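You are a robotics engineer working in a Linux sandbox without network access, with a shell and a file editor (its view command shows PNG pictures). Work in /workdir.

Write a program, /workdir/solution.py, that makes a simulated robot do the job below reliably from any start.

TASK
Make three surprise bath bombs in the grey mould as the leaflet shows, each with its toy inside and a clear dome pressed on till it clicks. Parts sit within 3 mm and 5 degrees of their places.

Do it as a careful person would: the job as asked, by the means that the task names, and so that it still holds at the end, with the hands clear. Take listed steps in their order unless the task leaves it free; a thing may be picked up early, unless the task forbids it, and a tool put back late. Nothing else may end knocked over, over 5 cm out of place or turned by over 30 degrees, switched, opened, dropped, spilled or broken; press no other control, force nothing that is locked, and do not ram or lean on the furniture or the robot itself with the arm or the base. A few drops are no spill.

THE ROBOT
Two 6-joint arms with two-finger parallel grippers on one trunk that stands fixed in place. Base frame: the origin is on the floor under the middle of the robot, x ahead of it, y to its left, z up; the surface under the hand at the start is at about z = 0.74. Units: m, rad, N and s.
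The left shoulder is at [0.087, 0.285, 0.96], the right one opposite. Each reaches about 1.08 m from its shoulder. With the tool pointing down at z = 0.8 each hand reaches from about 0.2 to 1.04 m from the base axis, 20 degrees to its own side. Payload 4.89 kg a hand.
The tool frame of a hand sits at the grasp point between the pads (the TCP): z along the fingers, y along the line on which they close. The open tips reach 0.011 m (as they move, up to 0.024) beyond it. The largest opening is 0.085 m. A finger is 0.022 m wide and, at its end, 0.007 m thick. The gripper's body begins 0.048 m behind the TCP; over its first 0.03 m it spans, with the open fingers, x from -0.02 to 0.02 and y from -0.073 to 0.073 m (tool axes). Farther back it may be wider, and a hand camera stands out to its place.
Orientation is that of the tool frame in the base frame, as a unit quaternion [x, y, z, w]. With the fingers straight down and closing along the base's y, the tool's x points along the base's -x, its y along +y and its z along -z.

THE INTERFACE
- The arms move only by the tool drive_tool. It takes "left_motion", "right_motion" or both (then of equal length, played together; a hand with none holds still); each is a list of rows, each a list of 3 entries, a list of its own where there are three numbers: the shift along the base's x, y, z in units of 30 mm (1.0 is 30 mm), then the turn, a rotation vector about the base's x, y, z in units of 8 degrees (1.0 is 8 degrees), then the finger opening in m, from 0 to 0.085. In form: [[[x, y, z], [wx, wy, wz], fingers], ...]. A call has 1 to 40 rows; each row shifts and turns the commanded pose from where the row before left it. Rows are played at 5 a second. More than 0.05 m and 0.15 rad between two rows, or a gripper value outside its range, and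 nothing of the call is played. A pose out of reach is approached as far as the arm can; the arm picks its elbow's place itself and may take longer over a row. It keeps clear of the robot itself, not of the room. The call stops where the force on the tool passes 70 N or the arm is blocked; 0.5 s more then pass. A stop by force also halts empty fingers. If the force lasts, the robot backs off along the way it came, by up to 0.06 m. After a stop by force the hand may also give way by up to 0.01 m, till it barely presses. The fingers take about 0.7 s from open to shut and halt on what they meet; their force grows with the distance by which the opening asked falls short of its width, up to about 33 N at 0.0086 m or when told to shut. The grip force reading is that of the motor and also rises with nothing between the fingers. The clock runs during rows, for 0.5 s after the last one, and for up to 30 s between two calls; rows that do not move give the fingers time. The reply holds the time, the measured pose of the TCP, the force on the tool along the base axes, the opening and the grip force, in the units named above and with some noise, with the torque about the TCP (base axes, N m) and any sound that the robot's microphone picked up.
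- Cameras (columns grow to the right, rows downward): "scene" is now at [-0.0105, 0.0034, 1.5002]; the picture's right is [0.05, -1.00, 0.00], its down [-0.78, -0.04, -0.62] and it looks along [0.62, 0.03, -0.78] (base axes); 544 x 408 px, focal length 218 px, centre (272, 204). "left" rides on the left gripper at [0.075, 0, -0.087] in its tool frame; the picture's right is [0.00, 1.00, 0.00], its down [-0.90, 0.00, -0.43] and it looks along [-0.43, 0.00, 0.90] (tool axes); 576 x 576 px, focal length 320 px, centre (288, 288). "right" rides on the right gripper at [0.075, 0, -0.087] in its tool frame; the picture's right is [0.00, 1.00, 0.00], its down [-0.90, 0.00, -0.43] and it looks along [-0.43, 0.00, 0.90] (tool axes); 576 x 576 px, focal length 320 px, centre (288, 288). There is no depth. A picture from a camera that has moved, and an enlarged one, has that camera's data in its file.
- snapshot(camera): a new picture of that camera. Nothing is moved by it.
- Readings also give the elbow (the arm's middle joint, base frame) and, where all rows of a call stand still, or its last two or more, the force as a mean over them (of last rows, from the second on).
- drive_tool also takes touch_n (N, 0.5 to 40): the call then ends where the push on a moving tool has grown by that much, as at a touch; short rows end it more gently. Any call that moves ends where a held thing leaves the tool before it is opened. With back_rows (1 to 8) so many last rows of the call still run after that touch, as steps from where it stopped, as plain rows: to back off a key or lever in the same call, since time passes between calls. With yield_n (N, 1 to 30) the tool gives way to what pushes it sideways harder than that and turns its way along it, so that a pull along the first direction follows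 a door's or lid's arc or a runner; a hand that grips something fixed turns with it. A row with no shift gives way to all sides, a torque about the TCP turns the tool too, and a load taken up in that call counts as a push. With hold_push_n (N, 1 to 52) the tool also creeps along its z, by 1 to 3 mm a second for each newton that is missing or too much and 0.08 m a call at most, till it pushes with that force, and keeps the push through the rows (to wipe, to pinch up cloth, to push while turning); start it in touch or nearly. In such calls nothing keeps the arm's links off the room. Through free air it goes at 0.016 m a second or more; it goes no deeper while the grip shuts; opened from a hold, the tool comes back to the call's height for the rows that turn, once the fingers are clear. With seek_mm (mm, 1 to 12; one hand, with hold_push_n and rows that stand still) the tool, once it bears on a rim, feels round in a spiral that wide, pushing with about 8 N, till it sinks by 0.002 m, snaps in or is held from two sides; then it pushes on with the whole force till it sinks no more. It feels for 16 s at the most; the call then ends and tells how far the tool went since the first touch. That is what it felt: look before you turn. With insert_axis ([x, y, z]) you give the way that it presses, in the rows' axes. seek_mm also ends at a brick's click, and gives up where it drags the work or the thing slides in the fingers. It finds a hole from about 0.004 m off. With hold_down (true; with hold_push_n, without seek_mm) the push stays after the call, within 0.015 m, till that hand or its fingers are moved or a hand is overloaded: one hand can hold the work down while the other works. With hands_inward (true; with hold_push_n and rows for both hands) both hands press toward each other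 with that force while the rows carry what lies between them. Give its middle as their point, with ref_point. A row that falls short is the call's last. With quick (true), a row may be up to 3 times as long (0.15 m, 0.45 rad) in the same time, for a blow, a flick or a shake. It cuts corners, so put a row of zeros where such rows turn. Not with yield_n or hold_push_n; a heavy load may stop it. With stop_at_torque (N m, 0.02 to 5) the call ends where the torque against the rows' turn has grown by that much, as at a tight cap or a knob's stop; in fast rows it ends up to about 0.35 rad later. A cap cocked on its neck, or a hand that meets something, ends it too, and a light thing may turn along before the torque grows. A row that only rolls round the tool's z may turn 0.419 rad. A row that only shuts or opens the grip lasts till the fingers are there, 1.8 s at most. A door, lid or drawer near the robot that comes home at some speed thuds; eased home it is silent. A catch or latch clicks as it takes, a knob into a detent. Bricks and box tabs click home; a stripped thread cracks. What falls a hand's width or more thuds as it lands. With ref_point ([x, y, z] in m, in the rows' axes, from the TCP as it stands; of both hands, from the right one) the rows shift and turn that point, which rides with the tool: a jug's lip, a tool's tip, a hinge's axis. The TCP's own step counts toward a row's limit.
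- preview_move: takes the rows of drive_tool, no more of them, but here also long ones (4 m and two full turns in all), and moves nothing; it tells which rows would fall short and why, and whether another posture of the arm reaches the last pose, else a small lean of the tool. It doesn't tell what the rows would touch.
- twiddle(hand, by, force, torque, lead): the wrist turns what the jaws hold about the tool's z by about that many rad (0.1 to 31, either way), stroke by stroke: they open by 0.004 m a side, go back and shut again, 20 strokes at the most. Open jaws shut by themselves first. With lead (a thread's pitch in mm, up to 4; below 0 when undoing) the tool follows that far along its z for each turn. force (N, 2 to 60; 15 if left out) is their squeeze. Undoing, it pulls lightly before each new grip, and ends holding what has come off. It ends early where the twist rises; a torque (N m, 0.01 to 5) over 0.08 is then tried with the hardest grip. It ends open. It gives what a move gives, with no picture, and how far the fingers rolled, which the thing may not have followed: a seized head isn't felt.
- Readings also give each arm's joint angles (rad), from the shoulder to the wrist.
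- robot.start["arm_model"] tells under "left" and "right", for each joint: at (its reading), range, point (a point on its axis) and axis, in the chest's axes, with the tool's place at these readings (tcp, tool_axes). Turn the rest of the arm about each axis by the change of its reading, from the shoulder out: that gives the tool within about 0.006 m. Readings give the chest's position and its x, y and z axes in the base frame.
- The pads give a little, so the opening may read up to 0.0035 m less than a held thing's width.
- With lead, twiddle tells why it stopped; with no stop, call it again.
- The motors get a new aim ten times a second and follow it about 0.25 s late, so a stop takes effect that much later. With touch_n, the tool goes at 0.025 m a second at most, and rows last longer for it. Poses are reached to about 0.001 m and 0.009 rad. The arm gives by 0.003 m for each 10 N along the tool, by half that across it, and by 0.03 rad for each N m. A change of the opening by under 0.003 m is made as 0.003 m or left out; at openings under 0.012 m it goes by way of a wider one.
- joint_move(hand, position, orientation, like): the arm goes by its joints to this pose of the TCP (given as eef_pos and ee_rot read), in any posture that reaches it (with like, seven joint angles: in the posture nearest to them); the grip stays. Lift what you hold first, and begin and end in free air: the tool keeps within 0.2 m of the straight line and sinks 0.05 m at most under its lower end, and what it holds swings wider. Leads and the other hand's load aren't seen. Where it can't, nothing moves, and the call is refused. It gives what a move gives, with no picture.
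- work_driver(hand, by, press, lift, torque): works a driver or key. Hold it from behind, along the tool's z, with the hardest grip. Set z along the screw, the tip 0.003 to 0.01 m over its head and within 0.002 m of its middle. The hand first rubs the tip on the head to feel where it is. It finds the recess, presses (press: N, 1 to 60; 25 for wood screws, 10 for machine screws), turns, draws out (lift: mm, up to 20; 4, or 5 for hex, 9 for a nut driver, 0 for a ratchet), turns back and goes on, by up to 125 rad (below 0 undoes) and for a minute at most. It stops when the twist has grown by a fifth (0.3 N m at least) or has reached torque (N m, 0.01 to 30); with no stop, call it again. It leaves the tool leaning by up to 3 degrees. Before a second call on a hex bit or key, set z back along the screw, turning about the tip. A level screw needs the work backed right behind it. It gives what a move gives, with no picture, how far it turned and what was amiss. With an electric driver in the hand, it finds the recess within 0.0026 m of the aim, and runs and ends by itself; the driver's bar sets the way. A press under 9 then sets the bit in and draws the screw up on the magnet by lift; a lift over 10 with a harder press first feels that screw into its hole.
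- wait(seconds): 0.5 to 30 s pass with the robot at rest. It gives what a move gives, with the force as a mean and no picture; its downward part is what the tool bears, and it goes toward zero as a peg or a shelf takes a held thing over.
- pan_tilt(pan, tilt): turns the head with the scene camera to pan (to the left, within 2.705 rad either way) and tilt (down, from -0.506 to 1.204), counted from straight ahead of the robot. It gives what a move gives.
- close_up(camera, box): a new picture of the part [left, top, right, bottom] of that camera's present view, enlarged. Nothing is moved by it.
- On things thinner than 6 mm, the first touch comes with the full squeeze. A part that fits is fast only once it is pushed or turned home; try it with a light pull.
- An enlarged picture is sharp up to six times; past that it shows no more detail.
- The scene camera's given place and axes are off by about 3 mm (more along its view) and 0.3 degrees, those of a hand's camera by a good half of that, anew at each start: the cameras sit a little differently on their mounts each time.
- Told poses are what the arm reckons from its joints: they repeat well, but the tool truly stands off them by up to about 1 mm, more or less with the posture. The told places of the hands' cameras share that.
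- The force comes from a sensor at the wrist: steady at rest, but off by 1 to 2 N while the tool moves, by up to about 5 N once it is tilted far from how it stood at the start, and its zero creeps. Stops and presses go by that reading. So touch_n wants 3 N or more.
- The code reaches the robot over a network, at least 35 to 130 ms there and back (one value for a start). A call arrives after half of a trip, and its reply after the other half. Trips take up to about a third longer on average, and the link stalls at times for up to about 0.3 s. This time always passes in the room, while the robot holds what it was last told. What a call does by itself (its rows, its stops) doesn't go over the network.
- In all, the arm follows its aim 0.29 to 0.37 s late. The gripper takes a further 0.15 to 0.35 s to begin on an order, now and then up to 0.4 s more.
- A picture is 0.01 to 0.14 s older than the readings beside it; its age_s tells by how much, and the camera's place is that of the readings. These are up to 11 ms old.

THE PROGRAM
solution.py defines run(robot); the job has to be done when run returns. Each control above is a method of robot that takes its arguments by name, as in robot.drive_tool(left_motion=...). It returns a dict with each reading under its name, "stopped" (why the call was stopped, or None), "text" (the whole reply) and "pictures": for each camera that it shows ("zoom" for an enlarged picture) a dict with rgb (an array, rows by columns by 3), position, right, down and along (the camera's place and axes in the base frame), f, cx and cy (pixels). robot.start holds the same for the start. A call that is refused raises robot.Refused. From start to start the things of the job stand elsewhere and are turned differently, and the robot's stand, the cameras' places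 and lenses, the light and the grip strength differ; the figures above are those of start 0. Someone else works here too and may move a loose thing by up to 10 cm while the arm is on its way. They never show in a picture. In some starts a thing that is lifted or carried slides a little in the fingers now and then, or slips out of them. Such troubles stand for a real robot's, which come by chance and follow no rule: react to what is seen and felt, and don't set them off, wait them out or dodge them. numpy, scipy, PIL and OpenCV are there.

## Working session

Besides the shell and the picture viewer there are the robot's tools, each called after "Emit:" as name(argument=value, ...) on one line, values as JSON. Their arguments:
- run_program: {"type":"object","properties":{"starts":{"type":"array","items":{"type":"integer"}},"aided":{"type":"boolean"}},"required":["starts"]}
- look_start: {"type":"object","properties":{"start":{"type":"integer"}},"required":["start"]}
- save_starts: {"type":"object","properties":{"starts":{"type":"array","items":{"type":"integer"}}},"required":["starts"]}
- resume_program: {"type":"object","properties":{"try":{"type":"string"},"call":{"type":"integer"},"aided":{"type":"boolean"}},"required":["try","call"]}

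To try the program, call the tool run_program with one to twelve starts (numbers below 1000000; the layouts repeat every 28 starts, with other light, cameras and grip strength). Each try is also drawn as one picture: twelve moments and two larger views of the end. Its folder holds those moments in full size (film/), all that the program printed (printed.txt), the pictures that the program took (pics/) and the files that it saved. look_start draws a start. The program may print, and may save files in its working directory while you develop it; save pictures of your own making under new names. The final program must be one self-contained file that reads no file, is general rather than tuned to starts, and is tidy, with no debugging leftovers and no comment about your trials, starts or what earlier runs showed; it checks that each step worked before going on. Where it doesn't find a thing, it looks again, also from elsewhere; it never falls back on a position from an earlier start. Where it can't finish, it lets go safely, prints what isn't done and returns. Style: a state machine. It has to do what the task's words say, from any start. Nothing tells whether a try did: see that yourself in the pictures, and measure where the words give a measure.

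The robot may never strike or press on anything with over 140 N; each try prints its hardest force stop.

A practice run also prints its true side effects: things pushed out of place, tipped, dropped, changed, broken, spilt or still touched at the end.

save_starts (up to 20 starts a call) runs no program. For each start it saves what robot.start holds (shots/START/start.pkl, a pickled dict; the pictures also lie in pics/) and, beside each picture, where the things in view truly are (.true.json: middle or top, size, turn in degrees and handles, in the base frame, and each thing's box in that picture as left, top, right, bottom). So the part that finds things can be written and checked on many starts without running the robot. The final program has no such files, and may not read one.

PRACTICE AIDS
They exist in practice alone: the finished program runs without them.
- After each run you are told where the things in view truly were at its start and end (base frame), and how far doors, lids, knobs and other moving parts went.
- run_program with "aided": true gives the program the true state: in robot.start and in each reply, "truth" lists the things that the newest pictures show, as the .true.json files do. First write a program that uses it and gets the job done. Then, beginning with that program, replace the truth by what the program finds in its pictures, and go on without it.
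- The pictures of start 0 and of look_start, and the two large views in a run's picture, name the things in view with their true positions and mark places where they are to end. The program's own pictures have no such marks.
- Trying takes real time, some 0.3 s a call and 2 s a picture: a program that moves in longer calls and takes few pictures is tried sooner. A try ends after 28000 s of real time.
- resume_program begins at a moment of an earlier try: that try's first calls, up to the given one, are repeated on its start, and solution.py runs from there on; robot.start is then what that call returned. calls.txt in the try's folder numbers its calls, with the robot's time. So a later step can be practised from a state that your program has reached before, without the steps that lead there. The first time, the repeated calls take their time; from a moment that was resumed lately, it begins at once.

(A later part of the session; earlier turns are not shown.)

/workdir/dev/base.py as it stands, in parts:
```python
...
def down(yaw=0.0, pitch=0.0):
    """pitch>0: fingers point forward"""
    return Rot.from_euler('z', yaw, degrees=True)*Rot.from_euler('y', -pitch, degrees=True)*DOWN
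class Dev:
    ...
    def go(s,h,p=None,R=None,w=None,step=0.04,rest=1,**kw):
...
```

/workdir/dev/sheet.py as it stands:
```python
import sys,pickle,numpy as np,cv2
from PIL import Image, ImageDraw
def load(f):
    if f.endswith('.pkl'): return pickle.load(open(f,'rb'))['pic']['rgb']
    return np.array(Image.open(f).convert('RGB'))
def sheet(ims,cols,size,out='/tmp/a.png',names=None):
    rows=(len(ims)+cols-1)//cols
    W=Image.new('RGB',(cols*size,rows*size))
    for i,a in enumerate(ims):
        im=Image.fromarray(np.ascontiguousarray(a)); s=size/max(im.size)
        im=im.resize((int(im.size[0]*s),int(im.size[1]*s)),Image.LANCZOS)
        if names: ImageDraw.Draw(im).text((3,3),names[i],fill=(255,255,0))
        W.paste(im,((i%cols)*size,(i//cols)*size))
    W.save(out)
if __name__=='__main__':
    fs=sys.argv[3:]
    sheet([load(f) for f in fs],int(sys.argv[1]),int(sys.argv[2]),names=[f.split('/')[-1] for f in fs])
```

```bash
cd /workdir; cat dev/fit_pad.py; cat dev/fit_toy.py; cat dev/fit_mould.py; cat dev/fit_rev2.py
```

```text
import sys; sys.path.insert(0,'/workdir/dev')
from geo import *; from sheet import sheet
np.set_printoptions(precision=2,suppress=True,linewidth=150)
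D='/workdir/runs/005_start7/'
vs=[V(D+'fing_%d.pkl'%w) for w in(85,70,50,30)]
for f in ['fing_85','fing_50']+['mould_%d'%i for i in range(5)]:
    v=V(D+f+'.pkl'); r=v.d['r']; R=Rot.from_quat(r['left_ee_rot']); print(f,R.inv().apply(v.eye-r['left_eef_pos'])*1000,R.inv().apply(v.A[2])*100, r['left_width'])
def tip(w): return 11+(np.sqrt(57.15**2-(w/2-4.9)**2)-43.0)*0.94
def model(x,k,v):
    r=v.d['r']; R=Rot.from_quat(r['left_ee_rot']); w=r['left_width']*1000+x[5]; t=tip(w); rad=x[3]; hw=11; parts=[]
    for s in(1,-1):
        y=s*w/2
        parts+=[line([-hw,y,t-rad-1],[-hw,y,t-30],25),line([-hw+rad,y,t],[hw-rad,y,t],12),line([hw,y,t-rad-1],[hw,y,t-30],25)]
        a=np.radians(x[4]); parts.append(line([hw-rad+rad*np.cos(a),y+s*1,t-rad+rad*np.sin(a)],[hw-rad+rad*np.cos(a),y+s*6,t-rad+rad*np.sin(a)],10))
        a=np.linspace(0.1,1.5,8); parts.append((np.stack([-hw+rad-rad*np.cos(a),y+0*a,t-rad+rad*np.sin(a)],1),np.stack([np.sin(a),0*a,np.cos(a)],1)))
    P,T=cat(parts); return R.apply(P+x[:3])/1000+r['left_eef_pos'],R.apply(T)
x=fit(model,[0,3,0,5,30,0],vs,Ls=(8,6,4,3,2),prior=lambda x:np.r_[(x[4]-30)*10,x[5]*.3]); print(x)
sheet([i[180:800] for i in draw(model,x,vs,2)[1:3]],1,1152)
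from PIL import Image
ims=draw(model,x,vs,3); Image.fromarray(np.hstack([ims[1][380:1100,50:550],ims[2][380:1100,250:700],ims[2][380:1100,1100:1600]])).save('/tmp/a.png')
import sys; sys.path.insert(0,'/workdir/dev')
from geo import *; from sheet import sheet
np.set_printoptions(precision=2,suppress=True,linewidth=150)
D='/workdir/runs/005_start7/'
# centre xyz, radii, pitch, yaw, mirrored, class
TOY=dict(
duck=dict(at=(587,-361,134),e=[(0,0,6,11,8.3,6,0,0,0,0),(5,0,15.5,5.2,5.2,5.2,0,0,0,0),(-9,0,12,2.2,3.2,3.5,-30,0,0,0),(10.5,0,14.5,3,3,1.2,0,0,0,1),(8,3.8,17,1,1,1,0,0,1,2)]),
fish=dict(at=(603,-308,10),e=[(1,0,9.5,9.5,7.2,8.8,0,0,0,0),(0,0,18,5.2,1.4,3.2,0,0,0,0),(-11,0,12.5,4,1.5,2.8,30,0,0,0),(-11,0,6.5,4,1.5,2.8,-30,0,0,0),(0,5.5,1,4,3,1,0,0,1,0),(7,5,11,1,1,1,0,0,1,2),(-0.5,0,9.5,2,7.45,9.05,0,0,0,1)]),
frog=dict(at=(561,-284,114),e=[(-1.5,0,6.5,9.5,8,6.5,0,0,0,0),(5,0,13,6.5,7.5,5,0,0,0,0),(-4,7,3,5,2,3,0,0,1,0),(9,6,1.2,3,2.3,1.2,0,0,1,0),(6,4.3,18,2.8,2.8,2.8,0,0,1,1),(8.2,4.5,18.5,1.3,1.3,1.3,0,0,1,2)]))
def expand(E):
    out=[]
    for e in E:
        for s in((1,-1) if e[8] else (1,)):
            R=Rot.from_euler('yz',[e[6],e[7]*s],degrees=True).as_matrix()
            out.append((np.array([e[0],e[1]*s,e[2]]),R.T/np.array(e[3:6])[:,None],int(e[9])))
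    return out
def render(E,o,d,sg):
    A=[];Z=[];C=[]
    for c,M,cl in expand(E):
        o_=M@(o-c); d_=d@M.T; a=(d_*d_).sum(1); t=-(d_@o_)/a; p=o_+t[:,None]*d_; r=np.linalg.norm(p,axis=1)+1e-9
        sd=(r-1)*r/(np.linalg.norm(p@M,axis=1)+1e-9); A.append(np.clip(.5-sd/(2*sg),0,1)); Z.append(t-np.sqrt(np.maximum(1-r*r,0)/a)); C.append(cl)
    A=np.array(A);Z=np.array(Z);C=np.array(C); out=[]
    a=[A[C==k].max(0) for k in range(3)]; z=[np.where(A[C==k]>0,Z[C==k],1e4).min(0) for k in range(3)]
    for k in range(3):
        v=a[k]
        for j in range(3):
            if j!=k: v=v*(1-a[j]*np.clip(.5+(z[k]-z[j])/(0.8*sg),0,1))
        out.append(v)
    return np.stack(out,1)
def seg(nm,rgb):
    f=cv2.GaussianBlur(rgb.astype(np.float32),(0,0),1); R,G,B=f[...,0],f[...,1],f[...,2]; mx=f.max(-1); sat=1-f.min(-1)/(mx+1)
    if nm=='duck': m=(G>.65*R)&(B<.42*G); s=(G<.45*R)&(sat>.6)&(mx>90)
    if nm=='fish': m=(G>.27*R)&(G<.62*R)&(sat>.62); s=(sat<.13)&(mx>80)
    if nm=='frog': m=(G>1.25*R)&(G>1.2*B); s=(sat<.13)&(mx>80)
    k=(mx<45)&(sat<.45)
    from scipy.ndimage import binary_fill_holes,label,binary_dilation
    l,n=label(m); m0=l==np.argmax(np.bincount(l.ravel())[1:])+1; near=binary_dilation(m0,iterations=35)
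    return np.stack([m,s&near,k&near],-1).astype(np.float32)
def outline(E,e,n=48):
    X=expand(E); P=[];T=[]; a=np.linspace(0,2*np.pi,n,endpoint=False)
    for i,(c,M,cl) in enumerate(X):
        o=M@(e-c); L=np.linalg.norm(o); w=o/L; u=np.cross(w,[0.3,0.5,0.8]); u/=np.linalg.norm(u); v=np.cross(w,u); r=np.sqrt(1-1/L**2); Mi=np.linalg.inv(M)
        p=(w/L+r*(np.cos(a)[:,None]*u+np.sin(a)[:,None]*v))@Mi.T+c; t=(-np.sin(a)[:,None]*u+np.cos(a)[:,None]*v)@Mi.T
        hid=np.zeros(n,bool)
        for j,(c2,M2,_) in enumerate(X):
            if j==i: continue
            q=(p-c2)@M2.T; d=(e-p)@M2.T; s=np.clip(-(q*d).sum(1)/(d*d).sum(1),0,1); hid|=np.linalg.norm(q+s[:,None]*d,axis=1)<1.03
        p[hid]=np.nan; P.append(p); T.append(t/np.linalg.norm(t,axis=1,keepdims=True))
    return np.concatenate(P),np.concatenate(T)
if __name__=='__main__':
  ims=[]; RES={}
  for nm,t in TOY.items():
    vs=[V(D+'%s_%d.pkl'%(nm,i)) for i in range(8)]; E0=np.array(t['e'],float); free=np.ones(E0.shape,bool); free[:,8:]=False
    for i,e in enumerate(E0):
        if not e[8]: free[i,1]=free[i,7]=False
        if e[6]==0: free[i,6]=False
        free[i,7]=bool(e[8] and e[9]==0)
    n=free.sum(); c0=np.array([t['at'][0],t['at'][1],747.5])
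    def unpack(x):
        E=E0.copy(); E[free]=x[:n]; return E,Rot.from_euler('z',t['at'][2]+x[n],degrees=True),x[n+1:].reshape(8,3)
    N=96; g=(np.arange(N)+.5)*576/N-.5; px=np.stack(np.meshgrid(g,g),-1).reshape(-1,2); rays=[v.ray(px) for v in vs]; S=[seg(nm,v.rgb) for v in vs]
    x=np.r_[E0[free],0,np.zeros(24)]
    for k,v in enumerate(vs):
        E,R,o=unpack(x); m=render(E,R.inv().apply(v.eye*1000-c0),R.inv().apply(rays[k]),.3)[:,0]; s=cv2.resize(S[k][...,0],(N,N),interpolation=cv2.INTER_AREA).ravel()
        dp=(s@px/s.sum()-m@px/m.sum())*230/v.f; x[n+1+3*k:n+4+3*k]=dp[0]*v.A[0]+dp[1]*v.A[1]
    x0=x.copy(); wp=np.where(np.nonzero(free)[1]>=6,0.02,0.3)
    prior=lambda x:np.r_[(x[:n]-x0[:n])*wp,[ (x[n+1+3*k:n+4+3*k]-x[n+1:].reshape(8,3).mean(0))@vs[k].A[2]*1. for k in range(8)],(x[n+1:]-x0[n+1:])*.1]
    import scipy.sparse as sp
    for sg in(.9,.45):
        tg=[cv2.resize(cv2.GaussianBlur(s,(0,0),sg*.55*3837/230),(N,N),interpolation=cv2.INTER_AREA).reshape(-1,3) for s in S]
        def rv(x,k):
            E,R,o=unpack(x); return ((render(E,R.inv().apply(vs[k].eye*1000-c0-o[k]),R.inv().apply(rays[k]),sg)-tg[k])*[1,.6,.6]).ravel().astype(np.float32)
        for it in range(5):
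            H=np.zeros((len(x),)*2); b=np.zeros(len(x)); cost=0
            for k in range(8):
                r=rv(x,k); idx=list(range(n+1))+[n+1+3*k+j for j in range(3)]; J=np.stack([(rv(x+np.eye(len(x))[i]*.05,k)-r)/.05 for i in idx],1); H[np.ix_(idx,idx)]+=J.T@J; b[idx]+=J.T@r; cost+=r@r
            r=prior(x); J=np.stack([(prior(x+e)-r) for e in np.eye(len(x))],1); H+=J.T@J; b+=J.T@r
            x=x-np.linalg.solve(H+np.diag(np.diag(H))*.02,b)
        print(nm,sg,cost)
    def model(x,k,v):
        E,R,o=unpack(x); P,T=outline(E,R.inv().apply(v.eye*1000-c0-o[k])); return (P@R.as_matrix().T+c0+o[k])/1000,T@R.as_matrix().T
    x0=x.copy()
    x=fit(model,x,vs,Ls=(7,5,3),prior=lambda x:prior(x)*3)
    E,R,o=unpack(x); print(nm,'dyaw',x[n],'\n',E,'\n',o.T); RES[nm]=E
    ims+=[i[::-1,::-1][40:536,40:536] for i in draw(model,x,vs)[:6]]
  pickle.dump(RES,open('/workdir/dev/toys.pkl','wb'))
  sheet(ims,6,320)
import sys; sys.path.insert(0,'/workdir/dev')
from geo import *; from sheet import sheet
np.set_printoptions(precision=2,suppress=True,linewidth=150)
vs=[V('/workdir/runs/005_start7/mould_%d.pkl'%i) for i in range(5)]
# x: yaw, cx,cy, ring z, Ro,Ri, cupy, pitch, dot y, dot r, dot z, plate z, L, W, then per-view offsets
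def model(x,k,v):
    yaw,cx,cy,zr,Ro,Ri,cy_,pitch,dy,dr,dz,pz,L,W,zf,Rf=x[:16]; o=x[16+3*k:19+3*k]
    parts=[]
    R=Rot.from_euler('z',yaw,degrees=True); e=R.inv().apply(v.eye*1000-[cx,cy,0]-o)
    for i in(-1,0,1):
        parts+=[circ([i*pitch,cy_,zr],Ro),circ([i*pitch,cy_,zr],Ri),circ([i*pitch,dy,dz],dr,30)]
        P,T=circ([i*pitch,cy_,zf],Rf); c0=np.array([i*pitch,cy_,0]); 
        q=P+(e-P)*((757.5-P[:,2])/(e[2]-P[:,2]))[:,None]; P[np.linalg.norm((q-c0)[:,:2],axis=1)>20.5]=np.nan; parts.append((P,T))
    c=[[-L/2,-W/2,pz],[L/2,-W/2,pz],[L/2,W/2,pz],[-L/2,W/2,pz]]
    parts+=[line(c[i],c[(i+1)%4],30) for i in range(4)]
    P,T=cat(parts); return (R.apply(P)+[cx,cy,0]+o)/1000,R.apply(T)
x0=[82,673,-53,757.5,25,22.5,6,80,-33,8,752,751,250,92,747.5,22]+[0]*15
x=fit(model,x0,vs,Ls=(6,5,4,3,2,2),prior=lambda x:x[16:]*1.0)
print('yaw,cx,cy,zr,Ro,Ri,cy_,pitch,dy,dr,dz,pz,L,W,zf,Rf');print(x[:16],x[16:])
ims=draw(model,x,vs,2); sheet([ims[1][250:800],ims[2][250:800]],1,1152)
from PIL import Image
Image.fromarray(np.vstack([ims[1][330:800],ims[2][380:750]])).save('/tmp/a.png')
import sys; sys.path.insert(0,'/workdir/dev')
from geo import *; from sheet import sheet
from scipy.interpolate import CubicSpline
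np.set_printoptions(precision=2,suppress=True,linewidth=150)
D='/workdir/runs/007_start11/'
def sil(r,z,dr,dz,e):
    """generator points of a profile seen from e (object frame)"""
    nr,nz=dz,-dr; rho=np.hypot(e[0],e[1]); p0=np.arctan2(e[1],e[0])
    c=(nr*r+nz*(z-e[2]))/(nr*rho+1e-9); a=np.where(np.abs(c)<0.98,np.arccos(np.clip(c,-1,1)),np.nan)
    P=[];T=[]
    for s in(1,-1):
        ph=p0+s*a; p=np.stack([r*np.cos(ph),r*np.sin(ph),z],1); n=np.stack([nr*np.cos(ph),nr*np.sin(ph),nz+0*ph],1)
        t=np.cross(n,p-e); P.append(p); T.append(np.nan_to_num(t/np.linalg.norm(t,axis=1,keepdims=True)))
    return np.concatenate(P),np.concatenate(T)
def side(c,e,lim):
    P,T=c; d=(P[:,:2]@e[:2])/np.linalg.norm(P[:,:2],axis=1)/np.linalg.norm(e[:2]); P=P.copy(); P[(d<lim[0])|(d>lim[1])]=np.nan; return P,T

ims=[]
Z=np.array([0,2,4,6,8,10,12,14,16,24.])
def prof(Z,rr,n=70,lo=0.2,hi=23.5):
    z=np.linspace(lo,hi,n); r=np.interp(z,Z,rr); return r,z,(np.interp(z+.3,Z,rr)-np.interp(z-.3,Z,rr))/.6,1+0*z
vs=[V(D+'low_%d.pkl'%i) for i in range(4)]
def low(x,k,v):
    rs,ri,rb,zs,zf,rf,zt=x[:7]; rr=np.r_[x[7:15],24,24]; o=x[15+3*k:18+3*k]+[580,50,740]; e=v.eye*1000-o
    parts=[circ([0,0,zt],rs),circ([0,0,zt],ri)]
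    if k==0: parts+=[circ([0,0,zs],24),circ([0,0,zf],rf)]
    else:
        parts+=[side(circ([0,0,zs],24),e,(-0.3 if k>1 else -1.1,1.1)), side(circ([0,0,zs],rb),e,(0.2,1.1))]
        if k==1: parts.append(side(circ([0,0,zf],rf),e,(-1.1,-0.5)))
        parts.append(sil(*prof(Z,rr),e))
        if k==3: parts.append(side(circ([0,0,0],rr[0],120),e,(0.3,1.1)))
    P,T=cat(parts); return (P+o)/1000,T
def init(v,c):
    return
x0=[17.2,15,18.3,24,12,15,28, 12.5,15.5,17.5,19.3,20.8,22,23,23.5]+[0]*12
def grid(model,x0,vs,i0):
    x0=np.array(x0,float)
    for k,v in enumerate(vs):
        best=(-1,None)
        for a in np.arange(-4,4.1,.4):
            for b in np.arange(-4,4.1,.4):
                x=x0.copy(); x[i0+3*k:i0+3*k+3]=a*v.A[0]+b*v.A[1]
                P,T=model(x,k,v); ok=np.isfinite(P).all(1); P=P[ok][::2];T=T[ok][::2]; px=v.proj(P); t=v.proj(P+T*1e-4)-px; t/=np.linalg.norm(t,axis=1,keepdims=True)+1e-12; n=np.stack([t[:,1],-t[:,0]],1)
                q=lambda p:v.F[np.clip(p[:,1].round().astype(int),0,575),np.clip(p[:,0].round().astype(int),0,575)]
                s=np.minimum(np.linalg.norm(q(px+3*n)-q(px-3*n),axis=1),0.1).mean()
                if s>best[0]: best=(s,x)
        x0=best[1]
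    return x0
x=fit(low,grid(low,x0,vs,15),vs,Ls=(6,5,4,3,2),prior=lambda x:np.r_[x[15:]*0.05,(x[3]-24)*30,np.diff(np.r_[x[7:15],24],3)*0.3]); print('low rs,ri,rb,zs,zf,rf,zt',x[:7],'r',x[7:15],x[15:]); ims+=draw(low,x,vs,2)[1:]
vs=[V(D+'up_%d.pkl'%i) for i in range(4)]
def up(x,k,v):
    o=x[9+3*k:12+3*k]+[580,50,740]; e=v.eye*1000-o; rr=np.r_[x[:8],24,24]; r,z,dr,dz=prof(Z,rr); H=x[8]
    parts=[side(circ([0,0,0],24,120),e,(0.25,1.1)),sil(r,H-z*H/24,-dr,dz,e)] if k else [circ([0,0,7],24)]
    if k==1: parts.append(side(circ([0,0,8],24,120),e,(-0.2,0.1)))
    if k==3: parts.append(side(circ([0,0,H],rr[0],120),e,(-1.1,-0.3)))
    P,T=cat(parts); return (P+o)/1000,T
x=fit(up,grid(up,list(x[7:15])+[24]+[0]*12,vs,9),vs,Ls=(6,5,4,3,2),prior=lambda x:np.r_[x[9:]*0.05,np.diff(np.r_[x[:8],24],3)*0.3]); print('up',x[:9],x[9:]); ims+=draw(up,x,vs,2)[1:]
vs=[V(D+'dome_%d.pkl'%i) for i in range(4)]
ZD=np.array([0,2,4,7,10,14,18,22,26,50.])
def dome(x,k,v):
    rc,zc,tr,rw,H=x[:5]; o=x[13+3*k:16+3*k]+[580,-60,740]; e=v.eye*1000-o; rr=np.r_[x[5:13],rw,rw]
    parts=[]
    for s in(1,-1):
        P,T=circ([0,0,zc],rc,80); n=np.cross(T,P-e); n/=np.linalg.norm(n,axis=1,keepdims=True); parts.append((P+s*tr*n,T))
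    r,z,dr,dz=prof(ZD,rr,90,0.2,45); parts.append(sil(r,H-z,-dr,dz,e))
    if k==3: parts.append(side(circ([0,0,H],rr[0],60),e,(-1.1,-0.3)))
    P,T=cat(parts); return (P+o)/1000,T
x=fit(dome,grid(dome,[27.5,1.1,1.1,27.3,51,8,15,18.5,22,24,26,27,27.3]+[0]*12,vs,13),vs,Ls=(6,5,4,3,2),prior=lambda x:np.r_[x[13:]*0.05,(x[0]+x[2]-28.5)*30,(x[1]-x[2])*30,(x[5:13]-[8,15,18.5,22,24,26,27,27.3])*.3]); print('dome rc,zc,tr,rw,H',x[:5],x[5:13],x[13:]); ims+=draw(dome,x,vs,2)[1:]
sheet([i[60:1092,60:1092] for i in ims],3,520)
```

```bash
cd /workdir; python3 dev/sheet.py 3 520 runs/009_start2/side.pkl runs/009_start2/front.pkl runs/009_start2/front70.pkl; cat solution.py | tail -40
```

```text
        p=s.p[h] if p is None else np.array(p,float); R=s.R[h] if R is None else R; w=s.w[h] if w is None else w
        d=p-s.p[h]; rv=(R*s.R[h].inv()).as_rotvec()
        n=int(max(1,np.ceil(np.linalg.norm(d)/step),np.ceil(np.linalg.norm(rv)/0.13)))
        rows=[[list(d/n/0.03),list(np.degrees(rv)/n/8),w]]*n+[[[0,0,0],[0,0,0],w]]*rest
        while rows:
            s.r=s.robot.drive_tool(**{h+'_motion':rows[:40]},**kw); rows=rows[40:]
            if s.r['stopped']: break
        s.w[h]=w
        if s.r['stopped']:
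            s.p[h]=np.array(s.r[h+'_eef_pos']); s.R[h]=Rot.from_quat(s.r[h+'_ee_rot'])
        else: s.p[h]=p; s.R[h]=R
        return s.r
    def show(s,h,tag=''):
        r=s.r; print(tag,'t',r['time_s'],'pos',r[h+'_eef_pos'],'F',r[h+'_contact_force'],'T',r[h+'_ft_torque'],'w',r[h+'_width'],'gf',r[h+'_grasp_force'],[l[:60] for l in r['text'].split('\n') if not l.startswith(('left joints','right joints','left_','right_','time_s','chest','head'))])
    def aim(s,h,target,dist,R):
        """put the camera so that it looks at target from dist"""
        along=R.apply([-0.43,0,0.903]); cam=np.array(target)-dist*along
        return s.go(h,cam-R.apply([0.075,0,-0.087]),R)
    def snap(s,h,name,box=None):
        r=s.robot.close_up(camera=h,box=box) if box else s.robot.snapshot(camera=h)
        pic=r['pictures']['zoom' if box else h]
        pickle.dump(dict(pic=dict(pic),truth=r.get('truth'),r={k:v for k,v in s.r.items() if k not in('pictures','truth')}),open(name+'.pkl','wb'))
        return pic
    def find(s,name):
        return [t for t in s.truth if name in t['name']]
def tip(w): return 0.011+(np.sqrt(57.15**2-(w*500-4.9)**2)-43.0)*0.001*0.94
def brief(T,*names):
    return '; '.join('%s %s y%d t%d'%(t['name'],t['centre'],t['yaw'],t['tilt']) for t in T if any(n in t['name'] for n in names))
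def run(robot):
    d=Dev(robot)
    d.go('left',[0.5,0.2,1.0],down(),w=0.03)
    d.go('right',[0.5,-0.2,1.05],down()); d.aim('right',[0.48,0.2,1.07],0.35,down(90,64.6)); d.snap('right','side',[130,130,446,446])
    d.go('left',None,down(90)); d.snap('right','front',[130,130,446,446])
    d.go('left',None,w=0.07,rest=3); d.snap('right','front70',[130,130,446,446])
    d.go('right',[0.5,-0.3,1.0],down())
    for rows in ([[[0,0,0],[0,0,25],0.08]],[[[0,0,-5],[0,-8,0],0.08]],[[[-3,0,-7],[0,-9,0],0.08]],[[[0,0,-7],[0,7,0],0.08]],[[[0,0,-7],[8,0,0],0.08]],[[[0,0,-7],[-8,0,0],0.08]]):
        r=robot.preview_move(right_motion=rows); print(rows,{k:v for k,v in r.items() if k!='truth'})
    print(robot.snapshot(camera='right').keys(), robot.close_up(camera='right',box=[0,0,100,100]).keys())
    try: print(robot.close_up(camera='right',box=[-20,10.5,80,110.5])['text'])
    except Exception as e: print(repr(e))
```

View /tmp/a.png

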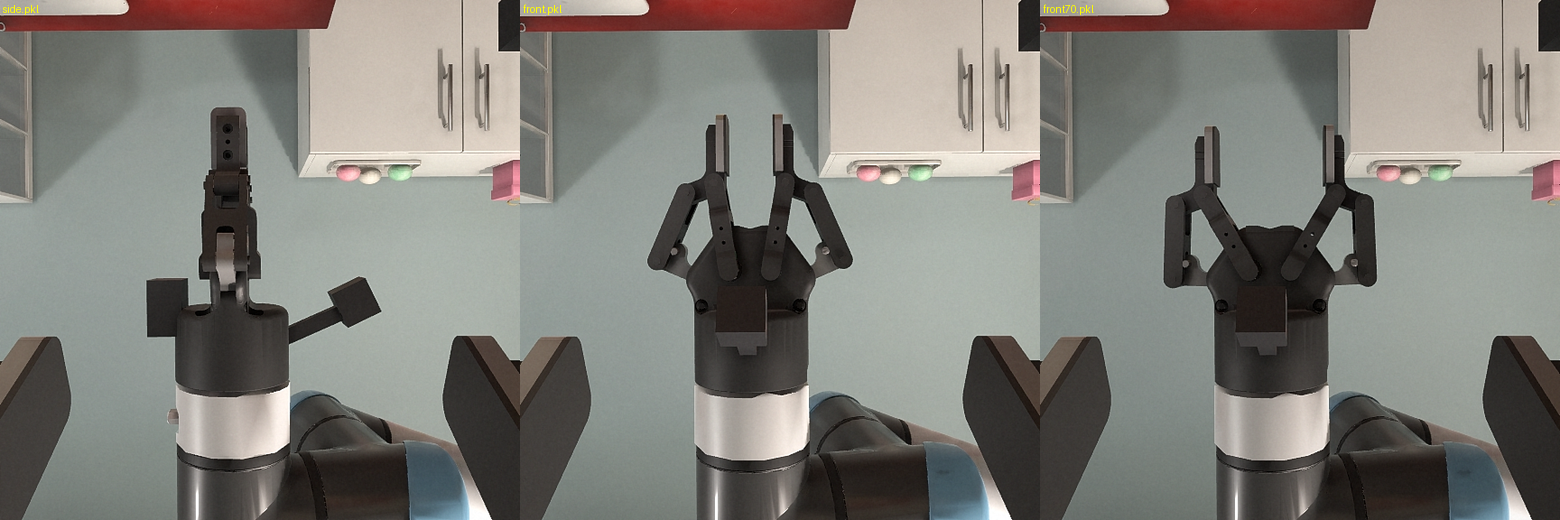

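View /workdir/start0/pics/000_scene.png

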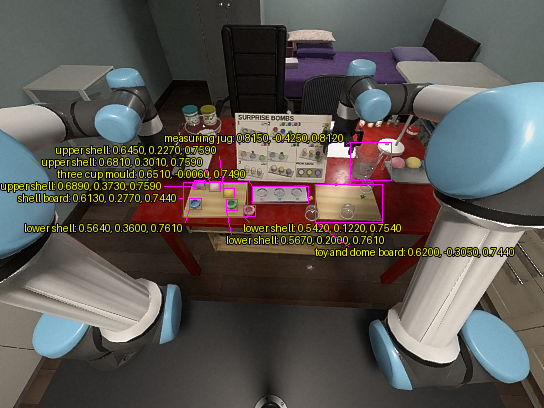

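```bash
cd /workdir
python3 - <<'E'
import pickle,json,numpy as np
for s in range(14):
    r=pickle.load(open(f'shots/{s}/start.pkl','rb'))
    T={}
    for c in('scene','left','right'):
        for t in json.load(open(f'shots/{s}/pics/000_{c}.true.json'))['things']: T[(t['name'],tuple(t['centre']))]=t
    T=list(T.values()); g=lambda n:[t for t in T if n in t['name']]
    jug=g('jug'); lf=g('leaflet'); b=g('board')
    print(s,r['left_eef_pos'],r['right_eef_pos'],'jug',[t['centre'][:2] for t in jug],'leaf',[(t['centre'][:2],t.get('yaw')) for t in lf],'boards',[t['centre'][:2] for t in b])
    print('     ',[(t['name'][-4:],t['centre'][:2],t.get('tilt')) for t in T if any(k in t['name'] for k in('duck','fish','frog','mould'))])
print(sorted({t['name'] for t in T}))
E
cp dev/base.py solution.py; cat >> solution.py <<'E'
def run(robot):
    d=Dev(robot); out=[]; seen={}
    rng=np.random.default_rng(int(abs(robot.start['left_eef_pos'][0])*1e4))
    def note(T):
        for t in T or []:
            k=[k for k in seen if k[0]==t['name'] and np.linalg.norm(np.subtract(k[1],t['centre']))<0.01]
            if not k: seen[(t['name'],tuple(t['centre']))]=t
    note(d.truth)
    def snap(h,tag,c=None,half=None,thing=None):
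        box=None
        if c is not None:
            R=Rot.from_quat(d.r[h+'_ee_rot']); q=R.inv().apply(np.array(c)-d.r[h+'_eef_pos'])-[0.075,0,-0.087]
            z=q@[-0.43,0,0.903]; f=robot.start['pictures'][h]['f']; u=288+f*q[1]/z; v=288+f*(q@[-0.903,0,-0.43])/z; s=min(280,f*half/z)
            u=np.clip(u,s,576-s); v=np.clip(v,s,576-s); box=[float(u-s),float(v-s),float(u+s),float(v+s)]
        r=robot.close_up(camera=h,box=box) if box else robot.snapshot(camera=h)
        note(r.get('truth'))
        out.append(dict(tag=tag,hand=h,pic=dict(r['pictures']['zoom' if box else h]),thing=thing,r={k:v for k,v in d.r.items() if k not in('pictures','truth','text')}))
    d.go('left',[0.58,0.30,1.08],down(),w=0.085); d.go('right',[0.58,-0.30,1.08],down(),w=0.085,rest=2)
    for h in('left','right'): snap(h,'survey')
    for h,sg in(('left',1),('right',-1)):
        b=[t for t in seen.values() if 'board' in t['name'] and t['centre'][1]*sg>0][0]['centre']
        d.go(h,[b[0]+0.03,b[1],0.96],down(),rest=2); snap(h,'near')
        d.go(h,[b[0]-0.07,b[1],0.85],down())
        for w in(0.07,0.045,0.025):
            d.go(h,None,None,w,rest=5); snap(h,'pad')
        m=[t for t in seen.values() if 'mould' in t['name']][0]
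        d.go(h,[m['centre'][0],m['centre'][1],0.89],down(),0.085,rest=2); snap(h,'mould',thing=m)
        names=('shell',) if sg>0 else ('dome','duck','fish','frog')
        for t in [t for t in list(seen.values()) if any(n in t['name'] for n in names) and 'board' not in t['name']]:
            c=np.array(t['centre']); toy=t['size'][0]<0.035; half=0.024 if toy else 0.055 if 'dome' in t['name'] else 0.042
            R=down(rng.uniform(-70,70)); n=rng.normal(0,0.002,3)
            p=np.array([min(c[0],b[0]+0.05),c[1],0.86])
            d.go(h,p,R,0.085,rest=2); snap(h,'look',thing=t); snap(h,'close',c+n,half,t)
            if toy:
                d.go(h,p+[-0.02,0.08*np.sign(b[1]-c[1]),0],R,rest=2); snap(h,'close2',c+n,half,t)
        d.go(h,[0.45,0.40*sg,1.0],down())
    pickle.dump(dict(pics=out,things=list(seen.values())),open('data.pkl','wb'))
    print(len(out))
E
```

```text
0 [0.5329, 0.3769, 0.9966] [0.6748, -0.2201, 0.9791] jug [[0.815, -0.425]] leaf [] boards [[0.62, -0.305], [0.613, 0.277]]
      [('ould', [0.651, -0.006], 0), ('duck', [0.626, -0.146], 123), ('fish', [0.717, -0.272], 0), ('frog', [0.647, -0.382], 0), ('dome', [0.539, -0.143], 8), ('dome', [0.551, -0.294], 0), ('dome', [0.701, -0.407], 0)]
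1 [0.5804, 0.39, 1.0338] [0.5978, -0.1909, 1.0562] jug [] leaf [] boards [[0.565, 0.338], [0.57, -0.255]]
      [('ould', [0.62, 0.031], 0), ('duck', [0.472, -0.181], 0), ('fish', [0.635, -0.13], 0), ('frog', [0.475, -0.314], 0), ('dome', [0.46, -0.117], 9), ('dome', [0.635, -0.239], 0), ('dome', [0.61, -0.343], 0)]
2 [0.7166, 0.2698, 1.0027] [0.6051, -0.243, 1.0783] jug [] leaf [([0.732, -0.01], -90.0)] boards []
      [('ould', [0.543, -0.018], 0), ('duck', [0.625, -0.321], 90), ('fish', [0.482, -0.379], 0), ('frog', [0.464, -0.208], 0), ('dome', [0.526, -0.207], 0), ('dome', [0.466, -0.305], 0), ('dome', [0.554, -0.406], 0)]
3 [0.6479, 0.3707, 1.0453] [0.5322, -0.1743, 1.0862] jug [] leaf [] boards [[0.615, 0.247]]
      [('ould', [0.629, -0.038], 0), ('duck', [0.561, -0.415], 0), ('fish', [0.5, -0.458], 92), ('frog', [0.711, -0.441], 0), ('dome', [0.537, -0.289], 0), ('dome', [0.677, -0.36], 0), ('dome', [0.669, -0.245], 0)]
4 [0.6473, 0.395, 0.9994] [0.6211, -0.1249, 1.0199] jug [] leaf [] boards [[0.67, 0.285], [0.664, -0.303]]
      [('ould', [0.657, -0.004], 0), ('duck', [0.731, -0.186], 0), ('fish', [0.645, -0.253], 0), ('frog', [0.566, -0.217], 0), ('dome', [0.539, -0.286], 13), ('dome', [0.751, -0.316], 0), ('dome', [0.702, -0.391], 0)]
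5 [0.5384, 0.3148, 1.0109] [0.5393, -0.1519, 1.0415] jug [] leaf [] boards [[0.651, 0.334], [0.654, -0.265]]
      [('ould', [0.664, 0.051], 0), ('duck', [0.557, -0.192], 0), ('fish', [0.619, -0.264], 0), ('frog', [0.65, -0.356], 0), ('dome', [0.638, -0.17], 0), ('dome', [0.694, -0.263], 0), ('dome', [0.735, -0.342], 0)]
6 [0.57, 0.4022, 1.0038] [0.5457, -0.1281, 1.0665] jug [] leaf [] boards [[0.62, 0.385], [0.609, -0.212]]
      [('ould', [0.64, 0.09], 0), ('duck', [0.645, -0.055], 90), ('fish', [0.561, -0.097], 0), ('frog', [0.738, -0.28], 92), ('dome', [0.67, -0.152], 0), ('dome', [0.542, -0.157], 0), ('dome', [0.65, -0.299], 0)]
7 [0.6773, 0.255, 0.9854] [0.5393, -0.151, 1.0428] jug [] leaf [] boards [[0.67, 0.235]]
      [('ould', [0.673, -0.053], 0), ('duck', [0.587, -0.361], 0), ('fish', [0.603, -0.308], 0), ('frog', [0.561, -0.284], 0), ('dome', [0.676, -0.243], 0), ('dome', [0.672, -0.341], 0), ('dome', [0.707, -0.444], 0)]
8 [0.4709, 0.3995, 0.9815] [0.6262, -0.1682, 1.027] jug [[0.765, -0.375]] leaf [] boards [[0.561, 0.347], [0.57, -0.255]]
      [('ould', [0.527, 0.053], 0), ('duck', [0.457, -0.343], 0), ('fish', [0.479, -0.234], 0), ('frog', [0.455, -0.121], 0), ('dome', [0.525, -0.142], 0), ('dome', [0.61, -0.255], 0), ('dome', [0.594, -0.337], 0)]
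9 [0.5628, 0.1917, 0.9966] [0.5199, -0.2993, 1.0314] jug [] leaf [] boards [[0.62, 0.185], [0.62, -0.405]]
      [('ould', [0.566, -0.112], 0), ('duck', [0.507, -0.273], 0), ('fish', [0.539, -0.504], 0), ('frog', [0.69, -0.251], 0), ('dome', [0.66, -0.317], 0), ('dome', [0.66, -0.405], 0), ('dome', [0.547, -0.377], 0)]
10 [0.5207, 0.2081, 1.0099] [0.6128, -0.316, 1.0636] jug [[0.815, -0.475]] leaf [] boards [[0.62, 0.235], [0.62, -0.355]]
      [('ould', [0.625, -0.081], 0), ('duck', [0.599, -0.377], 0), ('fish', [0.562, -0.334], 0), ('frog', [0.552, -0.398], 0), ('dome', [0.66, -0.267], 0), ('dome', [0.66, -0.355], 0), ('dome', [0.668, -0.456], 0)]
11 [0.5254, 0.3149, 1.0613] [0.6315, -0.2445, 1.0797] jug [[0.865, -0.425]] leaf [] boards [[0.67, -0.305], [0.67, 0.285]]
      [('ould', [0.714, -0.009], 0), ('duck', [0.589, -0.405], 0), ('fish', [0.781, -0.262], 0), ('frog', [0.586, -0.14], 0), ('dome', [0.656, -0.187], 0), ('dome', [0.71, -0.305], 0), ('dome', [0.606, -0.328], 0)]
12 [0.5203, 0.2084, 0.9807] [0.5617, -0.2378, 1.0696] jug [] leaf [] boards [[0.67, 0.185], [0.67, -0.405]]
      [('ould', [0.704, -0.102], 0), ('duck', [0.768, -0.491], 0), ('fish', [0.546, -0.512], 92), ('frog', [0.696, -0.34], 0), ('dome', [0.585, -0.249], 9), ('dome', [0.601, -0.384], 0), ('dome', [0.648, -0.503], 0)]
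13 [0.6782, 0.2812, 1.0724] [0.6949, -0.2986, 1.0323] jug [[0.765, -0.425]] leaf [([0.782, -0.01], -90.0)] boards [[0.558, -0.336], [0.57, 0.285]]
      [('ould', [0.603, -0.016], 0), ('fish', [0.686, -0.295], 0), ('dome', [0.572, -0.212], 0), ('dome', [0.517, -0.311], 0), ('dome', [0.603, -0.327], 0)]
['kitchen scale tare button', 'leaflet', 'lower shell', 'measuring jug', 'mould dome', 'shell board', 'three cup mould', 'tiny toy fish', 'toy and dome board', 'upper shell']
```

Emit:
run_program(starts=[0], aided=true)

```text
start 0: the program ran to its end; ended at 75 s after 73 calls; force stops 0; side effects: none; picture: runs/010_start0/film.png
truly, at the start (base frame, m): three cup mould middle [0.651, -0.006, 0.749], turned -86.0 degrees; lower shell middle [0.542, 0.122, 0.754], turned -133.0 degrees; tiny toy duck middle [0.626, -0.146, 0.752], turned -80.0 degrees; upper shell middle [0.681, 0.301, 0.759], turned -163.0 degrees; lower shell middle [0.564, 0.36, 0.761], turned -87.0 degrees; tiny toy fish middle [0.717, -0.272, 0.758], turned -16.0 degrees; upper shell middle [0.645, 0.227, 0.759], turned 24.0 degrees; lower shell middle [0.567, 0.2, 0.761], turned 35.0 degrees; tiny toy frog middle [0.647, -0.382, 0.758], turned -95.0 degrees; upper shell middle [0.689, 0.373, 0.759], turned 169.0 degrees; mould dome middle [0.539, -0.143, 0.769], turned -153.0 degrees; mould dome middle [0.551, -0.294, 0.773], turned -121.0 degrees; mould dome middle [0.701, -0.407, 0.773], turned -7.0 degrees; toy and dome board middle [0.62, -0.305, 0.744], turned -90.0 degrees; shell board middle [0.613, 0.277, 0.744], turned -87.0 degrees; measuring jug middle [0.815, -0.425, 0.812], turned -90.0 degrees
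truly, at the end (base frame, m): three cup mould middle [0.651, -0.006, 0.749], turned -86.0 degrees; lower shell middle [0.542, 0.122, 0.754], turned -133.0 degrees; tiny toy duck middle [0.626, -0.146, 0.752], turned -80.0 degrees; upper shell middle [0.681, 0.301, 0.759], turned -163.0 degrees; lower shell middle [0.564, 0.36, 0.761], turned -87.0 degrees; tiny toy fish middle [0.717, -0.272, 0.758], turned -16.0 degrees; upper shell middle [0.645, 0.227, 0.759], turned 24.0 degrees; lower shell middle [0.567, 0.2, 0.761], turned 35.0 degrees; tiny toy frog middle [0.647, -0.382, 0.758], turned -95.0 degrees; upper shell middle [0.689, 0.373, 0.759], turned 169.0 degrees; mould dome middle [0.539, -0.143, 0.769], turned -153.0 degrees; mould dome middle [0.62, -0.314, 0.773], turned -120.0 degrees; mould dome middle [0.701, -0.407, 0.773], turned -7.0 degrees; toy and dome board middle [0.62, -0.305, 0.744], turned -90.0 degrees; shell board middle [0.613, 0.277, 0.744], turned -87.0 degrees; kitchen scale tare button middle [0.767, 0.39, 0.759], slid to -0.0 (shut 0.0, open 0.002)
truly, parts that move: kitchen scale tare button slides from 0 (shut) to 2 (open) mm: -0 at the start, -0 to -0 on the way, -0 at the end
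41
```

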